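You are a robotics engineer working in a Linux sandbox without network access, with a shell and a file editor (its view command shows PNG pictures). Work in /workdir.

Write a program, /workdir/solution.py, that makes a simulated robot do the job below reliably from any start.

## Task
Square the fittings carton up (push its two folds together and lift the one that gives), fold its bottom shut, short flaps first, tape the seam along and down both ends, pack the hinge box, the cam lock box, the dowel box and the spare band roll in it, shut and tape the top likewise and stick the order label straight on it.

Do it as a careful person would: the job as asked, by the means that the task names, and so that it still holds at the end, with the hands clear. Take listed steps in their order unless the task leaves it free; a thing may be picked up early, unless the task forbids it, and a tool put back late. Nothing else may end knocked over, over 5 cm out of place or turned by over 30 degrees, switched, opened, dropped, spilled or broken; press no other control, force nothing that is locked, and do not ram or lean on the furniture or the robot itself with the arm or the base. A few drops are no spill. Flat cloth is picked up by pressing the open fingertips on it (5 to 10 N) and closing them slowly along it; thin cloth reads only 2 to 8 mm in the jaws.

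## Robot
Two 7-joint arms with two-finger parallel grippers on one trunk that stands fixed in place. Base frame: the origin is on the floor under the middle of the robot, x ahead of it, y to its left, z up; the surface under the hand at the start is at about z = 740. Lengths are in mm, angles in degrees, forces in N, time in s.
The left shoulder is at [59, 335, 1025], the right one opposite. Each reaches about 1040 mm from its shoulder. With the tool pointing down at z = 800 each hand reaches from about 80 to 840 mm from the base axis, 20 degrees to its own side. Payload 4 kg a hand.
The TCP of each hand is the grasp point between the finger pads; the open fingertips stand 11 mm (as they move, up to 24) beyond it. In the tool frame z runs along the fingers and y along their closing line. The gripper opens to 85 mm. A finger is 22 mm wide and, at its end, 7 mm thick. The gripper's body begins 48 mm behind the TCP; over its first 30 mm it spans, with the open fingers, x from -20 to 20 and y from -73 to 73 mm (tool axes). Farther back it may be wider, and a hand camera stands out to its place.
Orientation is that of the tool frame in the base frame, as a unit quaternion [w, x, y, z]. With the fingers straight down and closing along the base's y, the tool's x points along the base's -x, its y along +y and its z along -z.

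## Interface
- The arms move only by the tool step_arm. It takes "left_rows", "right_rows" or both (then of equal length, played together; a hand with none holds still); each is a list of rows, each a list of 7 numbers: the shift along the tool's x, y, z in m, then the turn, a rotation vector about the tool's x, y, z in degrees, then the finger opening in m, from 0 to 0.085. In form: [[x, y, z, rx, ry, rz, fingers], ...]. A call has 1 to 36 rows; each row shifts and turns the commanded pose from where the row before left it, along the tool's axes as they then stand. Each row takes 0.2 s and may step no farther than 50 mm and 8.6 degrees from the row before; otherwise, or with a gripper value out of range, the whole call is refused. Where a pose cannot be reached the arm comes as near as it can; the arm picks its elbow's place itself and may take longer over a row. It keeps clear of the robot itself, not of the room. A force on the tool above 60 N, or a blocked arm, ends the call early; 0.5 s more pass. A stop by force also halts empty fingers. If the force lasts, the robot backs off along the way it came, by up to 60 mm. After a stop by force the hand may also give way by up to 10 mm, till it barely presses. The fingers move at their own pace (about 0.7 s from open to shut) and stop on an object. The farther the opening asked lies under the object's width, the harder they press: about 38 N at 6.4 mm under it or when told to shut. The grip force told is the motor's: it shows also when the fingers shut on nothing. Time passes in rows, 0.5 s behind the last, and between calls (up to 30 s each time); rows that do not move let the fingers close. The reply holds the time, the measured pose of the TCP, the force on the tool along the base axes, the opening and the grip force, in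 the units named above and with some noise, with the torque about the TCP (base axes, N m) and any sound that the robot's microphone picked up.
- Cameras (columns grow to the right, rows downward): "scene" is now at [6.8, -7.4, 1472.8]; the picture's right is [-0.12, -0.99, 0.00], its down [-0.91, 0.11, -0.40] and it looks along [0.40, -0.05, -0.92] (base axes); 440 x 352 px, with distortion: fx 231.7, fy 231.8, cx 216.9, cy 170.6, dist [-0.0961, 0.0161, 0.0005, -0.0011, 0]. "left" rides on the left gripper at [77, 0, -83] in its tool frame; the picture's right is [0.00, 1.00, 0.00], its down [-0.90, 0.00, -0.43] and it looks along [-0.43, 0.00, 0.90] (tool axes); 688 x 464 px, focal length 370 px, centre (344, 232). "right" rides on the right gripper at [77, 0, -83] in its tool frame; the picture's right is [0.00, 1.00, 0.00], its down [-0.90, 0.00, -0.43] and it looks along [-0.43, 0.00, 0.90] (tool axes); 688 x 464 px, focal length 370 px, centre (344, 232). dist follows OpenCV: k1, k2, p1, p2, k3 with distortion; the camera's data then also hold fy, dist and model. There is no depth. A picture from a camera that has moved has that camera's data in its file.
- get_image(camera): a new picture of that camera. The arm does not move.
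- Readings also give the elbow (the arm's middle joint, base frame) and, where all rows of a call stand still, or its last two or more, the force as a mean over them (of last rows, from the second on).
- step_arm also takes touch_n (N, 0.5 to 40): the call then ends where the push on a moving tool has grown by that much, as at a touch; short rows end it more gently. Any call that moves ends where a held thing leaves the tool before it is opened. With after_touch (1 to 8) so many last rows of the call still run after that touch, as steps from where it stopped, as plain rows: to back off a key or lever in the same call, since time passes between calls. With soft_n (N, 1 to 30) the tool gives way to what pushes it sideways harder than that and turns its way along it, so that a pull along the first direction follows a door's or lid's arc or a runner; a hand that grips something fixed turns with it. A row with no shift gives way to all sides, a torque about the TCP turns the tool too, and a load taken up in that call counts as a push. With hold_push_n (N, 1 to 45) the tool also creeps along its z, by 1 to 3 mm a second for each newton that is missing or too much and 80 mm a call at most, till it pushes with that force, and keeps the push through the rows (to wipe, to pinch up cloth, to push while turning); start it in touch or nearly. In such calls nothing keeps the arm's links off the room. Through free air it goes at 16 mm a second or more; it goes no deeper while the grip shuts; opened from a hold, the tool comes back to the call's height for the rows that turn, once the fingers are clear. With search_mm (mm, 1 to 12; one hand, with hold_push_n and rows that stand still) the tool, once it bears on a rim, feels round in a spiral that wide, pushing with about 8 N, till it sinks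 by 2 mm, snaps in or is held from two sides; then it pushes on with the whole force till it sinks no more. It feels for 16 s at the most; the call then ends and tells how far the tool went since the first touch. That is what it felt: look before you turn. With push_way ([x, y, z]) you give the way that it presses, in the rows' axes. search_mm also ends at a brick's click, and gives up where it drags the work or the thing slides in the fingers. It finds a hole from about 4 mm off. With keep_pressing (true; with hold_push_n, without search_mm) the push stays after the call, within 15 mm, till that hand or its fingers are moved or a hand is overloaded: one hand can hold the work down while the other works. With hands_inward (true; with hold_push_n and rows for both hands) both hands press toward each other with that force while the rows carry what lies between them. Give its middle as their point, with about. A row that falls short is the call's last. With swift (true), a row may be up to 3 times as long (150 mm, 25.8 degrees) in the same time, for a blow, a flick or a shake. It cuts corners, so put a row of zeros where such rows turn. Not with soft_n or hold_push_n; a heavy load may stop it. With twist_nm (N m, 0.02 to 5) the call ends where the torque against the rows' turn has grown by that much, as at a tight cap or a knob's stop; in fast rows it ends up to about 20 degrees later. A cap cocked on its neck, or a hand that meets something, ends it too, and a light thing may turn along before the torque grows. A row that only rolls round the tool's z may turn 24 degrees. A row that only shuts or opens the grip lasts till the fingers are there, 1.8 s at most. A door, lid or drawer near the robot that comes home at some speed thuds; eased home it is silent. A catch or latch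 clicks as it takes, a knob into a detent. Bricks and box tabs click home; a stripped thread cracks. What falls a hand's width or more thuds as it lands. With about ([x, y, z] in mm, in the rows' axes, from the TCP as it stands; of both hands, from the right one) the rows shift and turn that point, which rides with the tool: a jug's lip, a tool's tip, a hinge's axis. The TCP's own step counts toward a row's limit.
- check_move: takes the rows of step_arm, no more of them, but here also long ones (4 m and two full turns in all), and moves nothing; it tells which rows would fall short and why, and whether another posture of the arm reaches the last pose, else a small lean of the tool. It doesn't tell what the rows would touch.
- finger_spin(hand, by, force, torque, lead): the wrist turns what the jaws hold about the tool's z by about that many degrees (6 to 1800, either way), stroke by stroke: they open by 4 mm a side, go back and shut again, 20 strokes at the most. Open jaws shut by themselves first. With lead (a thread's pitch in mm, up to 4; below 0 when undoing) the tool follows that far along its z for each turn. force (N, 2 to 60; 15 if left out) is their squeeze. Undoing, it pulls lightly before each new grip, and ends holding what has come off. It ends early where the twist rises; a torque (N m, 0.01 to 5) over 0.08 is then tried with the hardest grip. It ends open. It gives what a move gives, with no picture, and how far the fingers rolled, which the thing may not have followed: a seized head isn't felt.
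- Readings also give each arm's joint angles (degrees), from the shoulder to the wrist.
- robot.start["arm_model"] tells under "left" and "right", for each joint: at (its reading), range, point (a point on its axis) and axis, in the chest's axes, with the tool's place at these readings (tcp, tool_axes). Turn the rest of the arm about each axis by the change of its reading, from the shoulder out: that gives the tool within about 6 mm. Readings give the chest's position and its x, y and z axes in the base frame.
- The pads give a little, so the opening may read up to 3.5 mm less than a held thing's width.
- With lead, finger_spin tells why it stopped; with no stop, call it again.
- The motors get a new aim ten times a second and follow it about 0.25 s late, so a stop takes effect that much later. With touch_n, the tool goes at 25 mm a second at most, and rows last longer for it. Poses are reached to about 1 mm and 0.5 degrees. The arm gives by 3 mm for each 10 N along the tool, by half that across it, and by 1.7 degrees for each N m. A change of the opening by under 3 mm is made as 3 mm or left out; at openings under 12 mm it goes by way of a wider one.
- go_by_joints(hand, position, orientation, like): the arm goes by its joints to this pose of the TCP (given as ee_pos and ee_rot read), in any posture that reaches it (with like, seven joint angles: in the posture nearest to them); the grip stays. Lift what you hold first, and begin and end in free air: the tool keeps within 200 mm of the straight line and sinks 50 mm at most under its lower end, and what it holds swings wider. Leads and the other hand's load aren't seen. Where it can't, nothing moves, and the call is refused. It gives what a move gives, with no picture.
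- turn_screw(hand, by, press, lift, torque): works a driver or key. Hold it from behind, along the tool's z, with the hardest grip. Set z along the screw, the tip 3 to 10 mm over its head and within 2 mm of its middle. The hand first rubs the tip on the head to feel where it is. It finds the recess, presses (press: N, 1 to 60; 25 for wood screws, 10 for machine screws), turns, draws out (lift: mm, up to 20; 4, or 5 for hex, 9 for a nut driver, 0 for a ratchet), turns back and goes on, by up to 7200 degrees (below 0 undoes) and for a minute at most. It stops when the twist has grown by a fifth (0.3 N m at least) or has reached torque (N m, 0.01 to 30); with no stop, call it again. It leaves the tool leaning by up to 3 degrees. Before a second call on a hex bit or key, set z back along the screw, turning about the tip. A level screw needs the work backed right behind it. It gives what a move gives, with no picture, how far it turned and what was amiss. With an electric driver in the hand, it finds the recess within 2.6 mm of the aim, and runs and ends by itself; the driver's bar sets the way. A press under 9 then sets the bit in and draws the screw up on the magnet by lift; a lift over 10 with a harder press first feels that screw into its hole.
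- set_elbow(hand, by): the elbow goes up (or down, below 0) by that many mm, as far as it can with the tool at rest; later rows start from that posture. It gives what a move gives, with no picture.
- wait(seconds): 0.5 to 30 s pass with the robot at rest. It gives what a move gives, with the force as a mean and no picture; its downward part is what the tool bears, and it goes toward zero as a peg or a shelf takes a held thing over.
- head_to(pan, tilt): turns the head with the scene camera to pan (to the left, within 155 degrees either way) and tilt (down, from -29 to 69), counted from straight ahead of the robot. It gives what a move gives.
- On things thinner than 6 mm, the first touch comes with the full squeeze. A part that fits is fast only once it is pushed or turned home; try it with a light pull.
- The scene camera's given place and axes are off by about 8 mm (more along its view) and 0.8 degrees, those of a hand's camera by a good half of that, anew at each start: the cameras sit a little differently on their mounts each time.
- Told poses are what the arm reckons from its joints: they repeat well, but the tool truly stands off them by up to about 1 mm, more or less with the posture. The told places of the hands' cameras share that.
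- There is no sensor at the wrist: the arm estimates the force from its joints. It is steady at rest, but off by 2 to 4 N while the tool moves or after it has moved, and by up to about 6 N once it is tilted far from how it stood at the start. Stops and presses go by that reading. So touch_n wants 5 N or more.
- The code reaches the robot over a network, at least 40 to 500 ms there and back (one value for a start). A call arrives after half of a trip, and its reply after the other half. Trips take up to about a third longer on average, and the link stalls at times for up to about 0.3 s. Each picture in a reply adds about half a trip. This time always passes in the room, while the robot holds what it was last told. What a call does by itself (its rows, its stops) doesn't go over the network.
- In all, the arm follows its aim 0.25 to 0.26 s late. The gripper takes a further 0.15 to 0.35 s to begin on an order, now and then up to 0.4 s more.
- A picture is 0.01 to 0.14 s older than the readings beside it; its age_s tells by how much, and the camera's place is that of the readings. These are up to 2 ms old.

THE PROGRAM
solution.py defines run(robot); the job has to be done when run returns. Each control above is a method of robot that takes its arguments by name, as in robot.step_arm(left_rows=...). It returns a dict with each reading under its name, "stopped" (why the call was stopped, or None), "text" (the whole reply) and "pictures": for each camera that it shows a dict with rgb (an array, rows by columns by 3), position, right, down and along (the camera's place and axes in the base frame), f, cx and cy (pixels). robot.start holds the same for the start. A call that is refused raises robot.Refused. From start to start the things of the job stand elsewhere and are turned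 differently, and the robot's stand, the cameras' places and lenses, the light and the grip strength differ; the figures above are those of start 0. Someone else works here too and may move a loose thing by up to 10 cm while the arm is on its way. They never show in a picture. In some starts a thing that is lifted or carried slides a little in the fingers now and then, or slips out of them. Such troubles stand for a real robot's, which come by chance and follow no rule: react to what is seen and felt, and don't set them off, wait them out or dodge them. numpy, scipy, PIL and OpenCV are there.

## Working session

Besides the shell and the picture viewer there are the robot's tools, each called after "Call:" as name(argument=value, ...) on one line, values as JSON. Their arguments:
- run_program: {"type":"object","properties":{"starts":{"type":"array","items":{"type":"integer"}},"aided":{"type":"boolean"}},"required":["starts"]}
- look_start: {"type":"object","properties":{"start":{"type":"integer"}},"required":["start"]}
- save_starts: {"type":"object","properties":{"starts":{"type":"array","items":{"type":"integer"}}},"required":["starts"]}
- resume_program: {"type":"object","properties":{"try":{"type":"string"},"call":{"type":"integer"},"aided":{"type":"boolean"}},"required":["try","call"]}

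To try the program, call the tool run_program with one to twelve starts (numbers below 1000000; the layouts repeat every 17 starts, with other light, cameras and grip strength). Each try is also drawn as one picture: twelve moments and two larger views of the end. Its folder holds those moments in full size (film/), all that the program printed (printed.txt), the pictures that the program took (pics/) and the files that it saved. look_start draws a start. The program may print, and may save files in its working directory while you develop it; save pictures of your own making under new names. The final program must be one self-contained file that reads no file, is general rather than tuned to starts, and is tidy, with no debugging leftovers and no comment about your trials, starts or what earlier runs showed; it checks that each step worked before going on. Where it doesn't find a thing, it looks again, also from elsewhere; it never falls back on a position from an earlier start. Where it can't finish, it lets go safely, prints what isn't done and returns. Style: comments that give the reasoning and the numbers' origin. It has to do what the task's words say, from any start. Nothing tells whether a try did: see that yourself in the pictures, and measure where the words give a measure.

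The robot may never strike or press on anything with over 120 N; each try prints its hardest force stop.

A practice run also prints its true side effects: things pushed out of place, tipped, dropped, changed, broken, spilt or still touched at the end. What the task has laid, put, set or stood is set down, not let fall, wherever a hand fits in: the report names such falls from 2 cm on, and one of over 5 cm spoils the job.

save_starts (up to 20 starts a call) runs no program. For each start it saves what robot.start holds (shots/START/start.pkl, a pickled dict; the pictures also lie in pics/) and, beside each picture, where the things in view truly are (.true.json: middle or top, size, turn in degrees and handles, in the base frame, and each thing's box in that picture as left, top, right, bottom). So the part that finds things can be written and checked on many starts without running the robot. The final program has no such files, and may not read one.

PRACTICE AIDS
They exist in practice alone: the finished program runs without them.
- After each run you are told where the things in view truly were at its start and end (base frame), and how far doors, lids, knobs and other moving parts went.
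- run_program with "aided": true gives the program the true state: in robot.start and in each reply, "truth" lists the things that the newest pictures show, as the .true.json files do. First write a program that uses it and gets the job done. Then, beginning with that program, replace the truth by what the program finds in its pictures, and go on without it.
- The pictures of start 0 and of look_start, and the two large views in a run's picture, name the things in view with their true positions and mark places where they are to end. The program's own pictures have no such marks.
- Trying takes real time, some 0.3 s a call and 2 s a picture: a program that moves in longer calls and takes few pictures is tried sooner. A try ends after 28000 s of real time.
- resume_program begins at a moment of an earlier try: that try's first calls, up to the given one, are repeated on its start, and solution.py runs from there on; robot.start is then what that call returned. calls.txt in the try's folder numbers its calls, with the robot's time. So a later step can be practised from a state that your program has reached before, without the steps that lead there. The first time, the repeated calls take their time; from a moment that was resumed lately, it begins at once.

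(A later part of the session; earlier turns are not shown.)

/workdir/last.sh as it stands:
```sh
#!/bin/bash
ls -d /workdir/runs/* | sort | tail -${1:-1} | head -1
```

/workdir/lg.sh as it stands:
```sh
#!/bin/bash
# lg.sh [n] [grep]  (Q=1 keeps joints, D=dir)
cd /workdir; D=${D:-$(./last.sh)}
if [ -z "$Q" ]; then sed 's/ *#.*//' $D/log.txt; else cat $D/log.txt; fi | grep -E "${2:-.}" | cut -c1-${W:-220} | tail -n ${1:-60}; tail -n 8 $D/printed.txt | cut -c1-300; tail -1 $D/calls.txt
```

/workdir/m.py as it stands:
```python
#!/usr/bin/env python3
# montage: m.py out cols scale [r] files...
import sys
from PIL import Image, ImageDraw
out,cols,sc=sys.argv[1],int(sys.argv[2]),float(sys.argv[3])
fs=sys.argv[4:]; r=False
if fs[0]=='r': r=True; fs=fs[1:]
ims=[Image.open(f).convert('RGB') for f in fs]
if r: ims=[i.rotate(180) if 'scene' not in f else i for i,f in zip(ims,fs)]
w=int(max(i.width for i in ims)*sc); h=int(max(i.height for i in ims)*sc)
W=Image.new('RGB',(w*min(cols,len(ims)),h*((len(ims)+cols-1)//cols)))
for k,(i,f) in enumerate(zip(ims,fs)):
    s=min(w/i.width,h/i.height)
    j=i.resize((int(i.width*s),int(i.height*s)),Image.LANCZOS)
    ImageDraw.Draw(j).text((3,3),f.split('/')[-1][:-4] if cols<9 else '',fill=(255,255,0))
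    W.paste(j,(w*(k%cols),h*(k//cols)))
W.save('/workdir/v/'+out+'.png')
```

Call:
resume_program(try="031_start10", call=134, aided=true)

```text
start 10: the program ran to its end; ended at 613 s after 78 calls; force stops 0; side effects: none; picture: runs/042_start10/film.png
truly, at the start (base frame, mm): fittings carton middle [565.0, 115.0, 742.0], turned -90.0 degrees; hinge box middle [520.0, 476.0, 757.0], turned -166.0 degrees; fittings carton inside top [523.0, 115.0, 818.0], turned -90.0 degrees; cam lock box middle [757.0, 216.0, 755.0], turned 80.0 degrees; dowel box middle [703.0, 437.0, 756.0], turned 179.0 degrees; spare band roll middle [425.0, 279.0, 751.0], turned -145.0 degrees; order label middle [602.0, -400.0, 815.0], turned -90.0 degrees; fittings carton back bottom flap middle [479.0, -35.0, 751.0], turned to 0.0 degrees (shut 90.0, open 0.0); fittings carton back wall middle [565.0, -35.0, 751.0], turned to 178.0 degrees (shut 90.0, open 0.0); fittings carton left bottom flap middle [483.0, 150.0, 748.0], turned to 0.0 degrees (shut 90.0, open 0.0); red tape gun middle [588.0, -245.0, 769.0], turned 0.0 degrees; fittings carton back top flap middle [651.0, -35.0, 751.0], turned to 0.0 degrees (shut 90.0, open 0.0); fittings carton left wall middle [565.0, 150.0, 748.0], turned to 2.0 degrees (shut 90.0, open 0.0); fittings carton front bottom flap middle [479.0, 115.0, 742.0], turned to 0.0 degrees (shut 90.0, open 0.0); fittings carton left top flap middle [647.0, 150.0, 748.0], turned to 0.0 degrees (shut 90.0, open 0.0); fittings carton front top flap middle [651.0, 115.0, 742.0], turned to 0.0 degrees (shut 90.0, open 0.0)
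truly, at the end (base frame, mm): fittings carton middle [595.0, 155.0, 790.0], turned -15.0 degrees; hinge box middle [520.0, 476.0, 757.0], turned -166.0 degrees; cam lock box middle [757.0, 216.0, 755.0], turned 80.0 degrees; dowel box middle [703.0, 437.0, 756.0], turned 179.0 degrees; spare band roll middle [425.0, 279.0, 751.0], turned -145.0 degrees; order label middle [602.0, -400.0, 815.0], turned -90.0 degrees; order label dispenser middle [652.0, -400.0, 777.0], turned -90.0 degrees; fittings carton front top flap middle [585.0, 118.0, 838.0], turned to 90.3 degrees (shut 90.0, open 0.0); red tape gun middle [591.0, -247.0, 769.0], turned 0.0 degrees; fittings carton left top flap middle [503.0, 100.0, 834.0], turned to 90.0 degrees (shut 90.0, open 0.0); fittings carton left wall middle [467.0, 110.0, 790.0], turned to 90.0 degrees (shut 90.0, open 0.0); fittings carton back top flap middle [565.0, 44.0, 838.0], turned to 90.3 degrees (shut 90.0, open 0.0); fittings carton right top flap middle [646.0, 62.0, 834.0], turned to 90.0 degrees (shut 90.0, open 0.0); fittings carton left bottom flap middle [503.0, 100.0, 745.0], turned to 89.7 degrees (shut 90.0, open 0.0)
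truly, parts that move: fittings carton back bottom flap turns from 90 (shut) to 0 (open) degrees: 0 at the start, 0 to 0 on the way, 0 at the end; fittings carton back wall turns from 90 (shut) to 0 (open) degrees: 178 at the start, 90 to 178 on the way, 90 at the end; fittings carton left bottom flap turns from 90 (shut) to 0 (open) degrees: 0 at the start, 0 to 89.9 on the way, 89.7 at the end; fittings carton back top flap turns from 90 (shut) to 0 (open) degrees: 0 at the start, 0 to 90.6 on the way, 90.3 at the end; fittings carton left wall turns from 90 (shut) to 0 (open) degrees: 2 at the start, 2 to 90.1 on the way, 90 at the end; fittings carton front bottom flap turns from 90 (shut) to 0 (open) degrees: 0 at the start, 0 to 90.2 on the way, 90 at the end; fittings carton left top flap turns from 90 (shut) to 0 (open) degrees: 0 at the start, 0 to 128.6 on the way, 90 at the end; fittings carton front top flap turns from 90 (shut) to 0 (open) degrees: 0 at the start, 0 to 90.3 on the way, 90.3 at the end
```

```bash
cd /workdir; W=300 ./lg.sh 40 'tape_seam.* r\[|RAW' | sed 's/|.*T [-0-9. ]*//' | cut -c1-150; ./m.py a 3 .75 $(ls $(./last.sh)/pics/*.png | tail -6)
```

```text
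48 tape_seam:581 r[759 23 1062] e[0 0 -0] F[1 -1 -4] g22/29 
49 tape_seam:582 r[743 26 989] e[-0 0 0] F[2 -1 -3] g22/29 
50 tape_seam:584 r[717 32 990] e[3 -3 1] F[6 -2 -4] g22/28 rip
   RAW 001], [-0.0002, -0.0001, 1.0]] / head pan, tilt: [-0.1, 58.0] / heard: rip
51 tape_seam:585 r[643 53 1037] e[0 -1 7] F[4 -1 8] g22/28 rip, rip, rip
   RAW 001], [-0.0005, -0.0001, 1.0]] / head pan, tilt: [-0.1, 58.0] / heard: rip, rip, rip
53 tape_seam:589 l[498 100 899] e[-0 -0 0] F[-1 -3 2] g56/0 r[643 53 1036] e[1 -0 6] F[3 -0 6] g22/29 
58 tape_seam:594 r[476 98 1028] e[2 -1 5] F[2 -1 8] g22/28 rip, rip, rip, rip, rip
   RAW 001], [-0.0004, -0.0001, 1.0]] / head pan, tilt: [-0.1, 58.0] / heard: rip, rip, rip, rip, rip
59 tape_seam:594 r[363 128 997] e[0 -0 2] F[3 -2 3] g22/29 rip, rip, rip
   RAW .0, 0.0], [-0.0004, 0.0, 1.0]] / head pan, tilt: [-0.1, 58.0] / heard: rip, rip, rip
60 tape_seam:595 r[348 132 944] e[-3 0 -1] F[-3 1 -3] g22/29 rip, snap, rip
   RAW .0, 0.0], [-0.0004, 0.0, 1.0]] / head pan, tilt: [-0.1, 58.0] / heard: rip, snap, rip
61 tape_seam:597 r[377 125 964] e[-2 0 -1] F[-1 0 -4] g22/29 snap
   RAW .0, 0.0], [-0.0004, 0.0, 1.0]] / head pan, tilt: [-0.1, 58.0] / heard: snap
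62 tape_seam:599 r[371 126 971] e[-0 0 -1] F[3 -1 -4] g22/29 
63 tape_seam:600 r[396 119 1082] e[-1 -1 -0] F[3 -1 -4] g22/29 
65 tape_seam:601 l[592 144 890] e[-0 0 -0] F[-1 0 -2] g60/0 r[396 120 1082] e[-0 1 0] F[2 -1 -4] g22/29 
212 613.0 s step_arm
```

View /workdir/v/a.png

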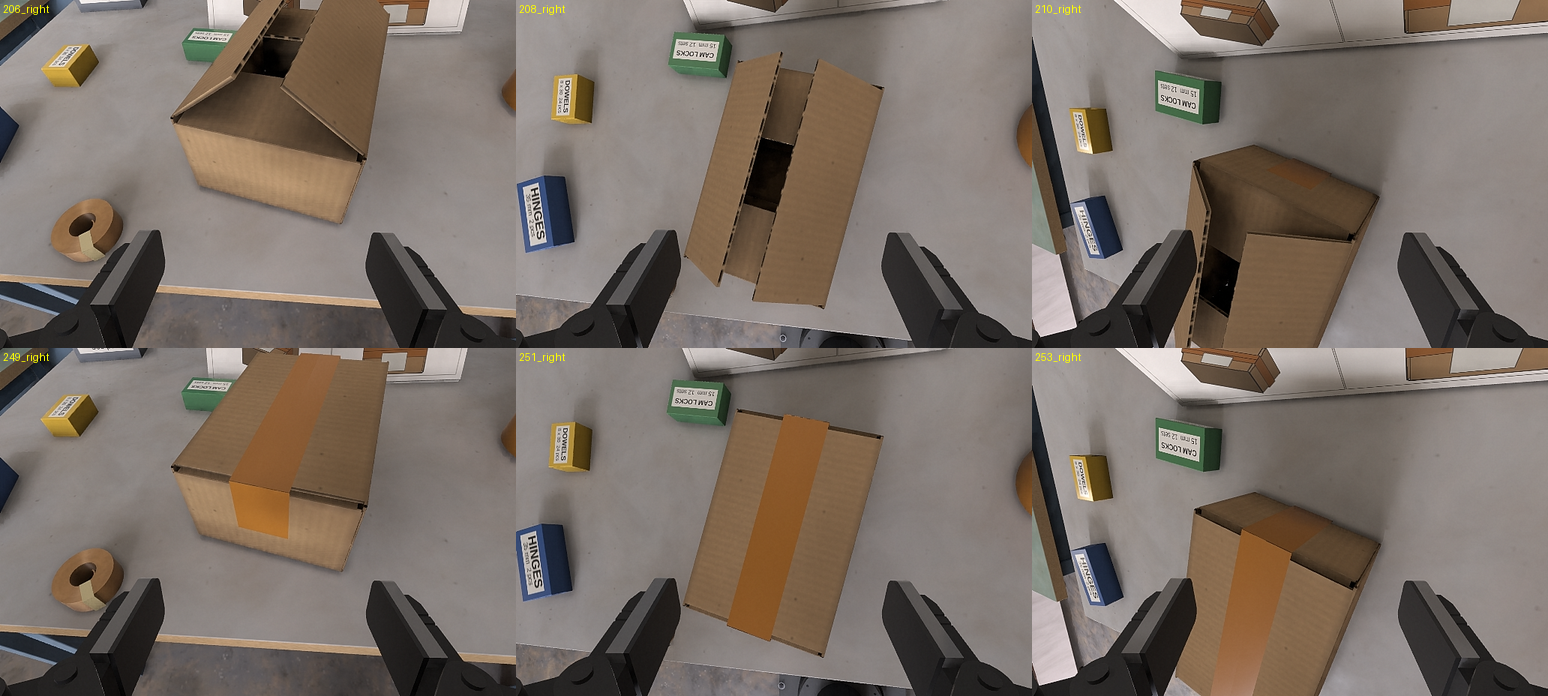

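```bash
cd /workdir; ls; wc -l src/*.py *.py
```

```text
__pycache__
dev
fake.py
feas.py
feas2.py
fit.py
fit2.py
kin.py
lab.py
last.sh
lg.sh
m.py
mk.sh
pics
runs
see.sh
shots
solution.py
src
start0
summ.py
summ2.py
ut.py
v
  344 src/core.py
   41 src/dbg.py
   18 src/e1.py
   21 src/e2.py
   38 src/job0.py
   33 src/plan.py
  395 src/skills.py
   98 fake.py
   34 feas.py
   39 feas2.py
   37 fit.py
   26 fit2.py
   36 kin.py
   17 lab.py
   17 m.py
  872 solution.py
   13 summ.py
   13 summ2.py
   46 ut.py
 2138 total
```

```bash
cd /workdir; cat src/core.py
```

```text
import math
import re

import cv2
import numpy as np
from scipy.optimize import least_squares, minimize
from scipy.spatial.transform import Rotation

LEFT, RIGHT = 'left', 'right'
HANDS = (LEFT, RIGHT)
SIDE = {LEFT: 1, RIGHT: -1}
X, Y, Z = np.eye(3)
TABLE = 740.0


class Trouble(Exception):
    """A step did not work out."""


class Slipped(Trouble):
    """What a hand carried has left its fingers."""


def expect(good, what):
    if not good:
        raise Trouble(what)


# ---------------------------------------------------------------- geometry

def vec(*a):
    return np.array(a, float)


def norm(v):
    return float(np.linalg.norm(v))


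def unit(v):
    return np.asarray(v, float) / norm(v)


def sin(a):
    return math.sin(math.radians(a))


def cos(a):
    return math.cos(math.radians(a))


def wrap(a, period=360):
    return (a + period / 2) % period - period / 2


def heading(yaw):
    return vec(cos(yaw), sin(yaw), 0)


def yaw_of(v):
    return math.degrees(math.atan2(v[1], v[0]))


def turned(axis, angle):
    return Rotation.from_rotvec(unit(axis) * math.radians(angle)).as_matrix()


def rotvec(R):
    return Rotation.from_matrix(R).as_rotvec()


def matrix(rv):
    return Rotation.from_rotvec(rv).as_matrix()


def skew(vectors):
    """The matrices of the cross products with these vectors."""
    return np.tensordot(vectors, [[[0, 0, 0], [0, 0, -1], [0, 1, 0]], [[0, 0, 1], [0, 0, 0], [-1, 0, 0]],
                                  [[0, -1, 0], [1, 0, 0], [0, 0, 0]]], 1)


def frame(z, x):
    """Tool axes with the fingers along z and the camera on the side of x."""
    z = unit(z)
    x = unit(x - z * (z @ x))
    return np.column_stack([x, np.cross(z, x), z])


def leaning(way, angle):
    """Direction of fingers that point down and, by angle, toward way."""
    return -Z * cos(angle) + way * sin(angle)


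def tip_length(opening):
    """How far the fingertips stand beyond the TCP; they swing on an arc."""
    return float(np.interp(opening, [0, 20, 40, 60, 85], [23, 23.5, 21.8, 18, 10.3]))


def by_tip(point, R, opening=0):
    """The pose that has the middle between the fingertips at point."""
    return point - R[:, 2] * tip_length(opening), R, opening


def shifted(pose, by):
    return (pose[0] + by,) + tuple(pose[1:])


# ---------------------------------------------------------------- the arms

UPPER_ARM, FOREARM, WRIST = 421.0, 315.0, 308.0     # by the arm model; the last is from the wrist's bend to the TCP
END_MARGIN = vec(20, 15, 20, 6, 20, 12, 20)         # degrees that each joint should stay off its ends
NEAR, FAR = 250, 730    # wrist to shoulder, with the elbow at the ends of its range


class Arm:
    """Kinematics from the robot's own arm model, to choose poses that it can follow."""

    def __init__(self, model, chest):
        self.q0 = vec(*model['at'])
        self.limit, self.middle = np.max(model['range'], 1), np.mean(model['range'], 1)
        self.points = np.array(model['point']) + chest
        self.axes = np.array([unit(a) for a in model['axis']])
        self.cross = skew(self.axes)
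        self.tcp = vec(*model['tcp']) + chest
        self.tool = matrix(rotvec(np.array(model['tool_axes']).T))
        self.shoulder = self.points[1]
        self.wall = -700        # y of the wall on the right

    def forward(self, q):
        R, t, points, axes = np.eye(3), np.zeros(3), [], []
        for p, a, K, d in zip(self.points, self.axes, self.cross, np.radians(q - self.q0)):
            points.append(R @ p + t)
            axes.append(R @ a)
            R = R @ (np.eye(3) + math.sin(d) * K + (1 - math.cos(d)) * K @ K)
            t = points[-1] - R @ p
        return R @ self.tcp + t, R @ self.tool, np.array(points), np.array(axes)

    def _jacobian(self, q):
        p, R, points, axes = self.forward(q)
        return p, R, np.vstack([np.einsum('ijk,ik->ji', skew(axes), p - points) / 300, axes.T])

    def follow(self, q, pose):
        """The joints at pose and the miss in mm, if the arm goes there from q by the least joint motion, as it does."""
        for _ in range(12):
            p, R, J = self._jacobian(q)
            miss = np.r_[(pose[0] - p) / 300, rotvec(pose[1] @ R.T)]
            if norm(miss) < .005:
                break
            dq = J.T @ np.linalg.solve(J @ J.T + 1e-4 * np.eye(6), miss * min(1, .25 / norm(miss)))
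            q = np.clip(q + np.degrees(dq), -self.limit + 2 * self.middle, self.limit)
        return q, 300 * norm(miss)

    def swivel(self, q):
        """How far the elbow is swung outward from straight up, about the line from shoulder to wrist."""
        points = self.forward(q)[2]
        line = unit(points[5] - points[1])
        up = unit(Z - line * line[2])
        elbow = points[3] - points[1]
        return math.degrees(math.atan2(elbow @ np.cross(up, line) * np.sign(self.shoulder[1]), elbow @ up))

    def postures(self, q):
        """Other joint angles for the same pose, with the elbow swung either way."""
        pose, first = self.forward(q)[:2], np.linalg.svd(self._jacobian(q)[2])[2][-1]
        for way in (first, -first):
            other = q
            for _ in range(5):
                free = np.linalg.svd(self._jacobian(other)[2])[2][-1]
                way = free * np.sign(free @ way)
                other, miss = self.follow(other + 20 * way, pose)
                if miss > 2 or (abs(other - self.middle) > self.limit - self.middle - 3).any():
                    break
                yield other

    def strain(self, q, poses):
        """How badly the arm follows the poses from q: misses, joints near their ends, the elbow inward or low."""
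        worst = 0
        for pose in poses:
            q, miss = self.follow(q, pose)
            ends = np.maximum(0, abs(q - self.middle) - (self.limit - self.middle - END_MARGIN))
            swivel = self.swivel(q)
            wall = max(0, self.wall + 90 - self.forward(q)[2][:, 1].min())
            worst = max(worst, max(0, miss - 2) + (ends ** 2).sum() / 15 + (wall / 8) ** 2
                        + (max(0, 5 - swivel) / 10) ** 2 + (max(0, swivel - 50) / 20) ** 2)
        return worst

    def room(self, *poses):
        """The least margin of the poses in mm: to the wrist's reach, and at 4 mm a degree to the end of its bend."""
        margins = []
        for p, R, *_ in poses:
            out = p - WRIST * R[:, 2] - self.shoulder
            d = np.clip(norm(out), NEAR, FAR)
            elbow = math.acos((FOREARM ** 2 + d * d - UPPER_ARM ** 2) / (2 * FOREARM * d))
            bend = math.degrees(math.acos(unit(out) @ R[:, 2]) - .8 * elbow)
            margins += [FAR - norm(out), norm(out) - NEAR - 20, 4 * (self.limit[5] - bend)]
        return min(margins)

    def within_reach(self, pose):
        """The pose, shifted toward or away from the shoulder as far as it needs."""
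        out = unit(pose[0] - WRIST * pose[1][:, 2] - self.shoulder)
        tries = [shifted(pose, d * out) for d in (0, -15, 15, -30, 30, -50, 50, -75, 75, -100)]
        return max(tries, key=lambda t: min(self.room(t), 15))


class Body:
    """The robot, moved by absolute poses (position, axes, opening); None leaves a part as it is."""

    def __init__(self, robot):
        self.robot, self.now = robot, dict(robot.start)
        chest = vec(*self.now['chest position'])
        self.arm = {h: Arm(self.now['arm_model'][h], chest) for h in HANDS}
        self.aim = {h: (*self.pose(h), min(85, self.opening(h))) for h in HANDS}
        self.carrying = set()
        self.heard = ''

    def call(self, name, **arguments):
        try:
            reply = getattr(self.robot, name)(**arguments)
        except self.robot.Refused as refusal:
            raise Trouble(f'the robot refused {name}: {refusal}')
        self.now.update(reply)
        self.heard += ' '.join(re.findall('heard:(.*)', reply['text']))
        return reply

    def pose(self, hand):
        w, x, y, z = self.now[hand + '_ee_rot']
        return vec(*self.now[hand + '_ee_pos']), Rotation.from_quat([x, y, z, w]).as_matrix()

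    def opening(self, hand):
        return self.now[hand + '_opening']

    def joints(self, hand):
        return vec(*self.now[hand + '_joint angles'])

    def force(self, hand):
        return vec(*self.now[hand + '_wrist_force'])

    def lag(self, hand):
        """How far the tool is held off its aim: about 0.7 mm per newton, and less noisy than the force."""
        return self.pose(hand)[0] - self.aim[hand][0]

    def wait(self, seconds):
        self.call('wait', seconds=seconds)

    def _rows(self, ways, mm, deg):
        """Cuts ways of equal length into steps of at most mm and deg."""
        rows, last = [], dict(self.aim)
        for goals in zip(*ways.values()):
            legs, n = {}, 1
            for h, goal in zip(ways, goals):
                new = tuple(a if b is None else b for a, b in zip(last[h], (*goal, None, None)))
                shift, turn = new[0] - last[h][0], rotvec(last[h][1].T @ new[1])
                n = max(n, math.ceil(max(norm(shift) / mm, math.degrees(norm(turn)) / deg) - 1e-6))
                legs[h], last[h] = (last[h], shift, turn, new[2]), new
            rows += [{h: (old[0] + shift * k / n, old[1] @ matrix(turn * k / n), opening)
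                      for h, (old, shift, turn, opening) in legs.items()} for k in range(1, n + 1)]
        return rows

    def move(self, mm=40, deg=7, rest=1, touch=None, **ways):
        """Moves the named hands together through a pose or a list of poses each.

        Returns whether it ended at a touch."""
        ways = {h: way if isinstance(way, list) else [way] for h, way in ways.items()}
        rows = self._rows(ways, mm, deg)
        rows += rows[-1:] * rest
        stops = 0
        while rows:
            before, batch = dict(self.aim), {h + '_rows': [] for h in rows[0]}
            for row in rows[:36]:
                for h, (p, R, opening) in row.items():
                    p0, R0, _ = self.aim[h]
                    step = [*R0.T @ (p - p0) / 1000, *np.degrees(rotvec(R0.T @ R)), opening / 1000]
                    batch[h + '_rows'].append([float(v) for v in step])
                    self.aim[h] = row[h]
            stop = self.call('step_arm', **batch, **({'touch_n': touch} if touch else {}))['stopped']
            if not stop:
                rows = rows[36:]
                continue
            # Any stop sets the aims of both hands to where they are.
            self.aim = {h: (*self.pose(h), self.aim[h][2]) for h in HANDS}
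            if touch and 'as much as was asked' in stop:
                return True
            expect('left the tool' in stop and stops < 4, stop)
            if any(h + ' hand' in stop for h in self.carrying):
                raise Slipped('it slipped out of the fingers')
            # Two fingertips that only rested on card count as a grip too: go on from there.
            stops += 1
            done = re.search(r'row (\d+)', stop)
            rows = [{**before, **row} for row in rows[min(int(done[1]) if done else len(rows), len(rows), 36) - 1:]]
            rows = self._rows({h: [rows[0][h]] for h in HANDS}, mm, deg) + rows[1:]
        for h in ways:
            if norm(self.lag(h)) > 24:
                self.aim[h] = (*self.pose(h), self.aim[h][2])
                raise Trouble(f'the {h} hand did not get where it was sent')
        return False

    def shift(self, opening=None, mm=40, rest=1, **shifts):
        ways = {h: (self.aim[h][0] + by, None, opening) for h, by in shifts.items()}
        return self.move(mm=mm, rest=rest, **ways)

    def grip(self, hand, opening):
        self.move(rest=3, **{hand: (None, None, opening)})

    def route(self, hand, goal):
        """The strain and the poses of a way to goal through free air, rolling the way round that suits the wrist."""
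        arm, (p0, R0, _) = self.arm[hand], self.aim[hand]
        axis = np.cross(R0[:, 2], goal[1][:, 2])
        tilt = axis / (norm(axis) + 1e-9) * math.atan2(norm(axis), R0[:, 2] @ goal[1][:, 2])
        roll = yaw_of(((matrix(tilt) @ R0).T @ goal[1])[:, 0])
        routes = []
        for r in (roll, roll - math.copysign(360, roll)):
            way = [arm.within_reach((p0 + f * (goal[0] - p0), matrix(f * tilt) @ R0 @ turned(Z, f * r), *goal[2:]))
                   for f in np.arange(1, 8) / 8] + [goal]
            routes.append((arm.strain(self.joints(hand), way) + abs(r) / 100, way))
            if routes[0][0] < 4:
                break
        return min(routes, key=lambda route: route[0])

    def settle(self, hand, poses):
        """In free air: swings the elbow to where the arm follows these poses best, if that gains anything."""
        arm, q = self.arm[hand], self.joints(hand)
        now = arm.strain(q, poses)
        if now < 2:
            return
        strain, best = min(((arm.strain(other, poses) + norm(other - q) / 100, other) for other in arm.postures(q)),
                           key=lambda option: option[0], default=(now, q))
        if strain < now - 1:
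            p, R, _ = self.aim[hand]
            try:
                self.call('go_by_joints', hand=hand, position=p.tolist(), like=best.tolist(),
                          orientation=np.roll(Rotation.from_matrix(R).as_quat(), 1).tolist())
            except Trouble:
                pass        # the arm then finds a posture as it goes

    def fly(self, **goals):
        """Takes each hand through free air to a pose, or to the first of a list, ready for the rest of it."""
        goals = {h: goal if isinstance(goal, list) else [goal] for h, goal in goals.items()}
        ways = {}
        for h, poses in goals.items():
            strain, ways[h] = self.route(h, poses[0])
            if strain > 12:
                self.settle(h, ways[h])
        self.move(mm=48, deg=8.4, rest=2, **ways)
        for h, poses in goals.items():
            self.settle(h, poses)
            self.aim[h] = (*self.pose(h), self.aim[h][2])       # relative rows add up small errors
```

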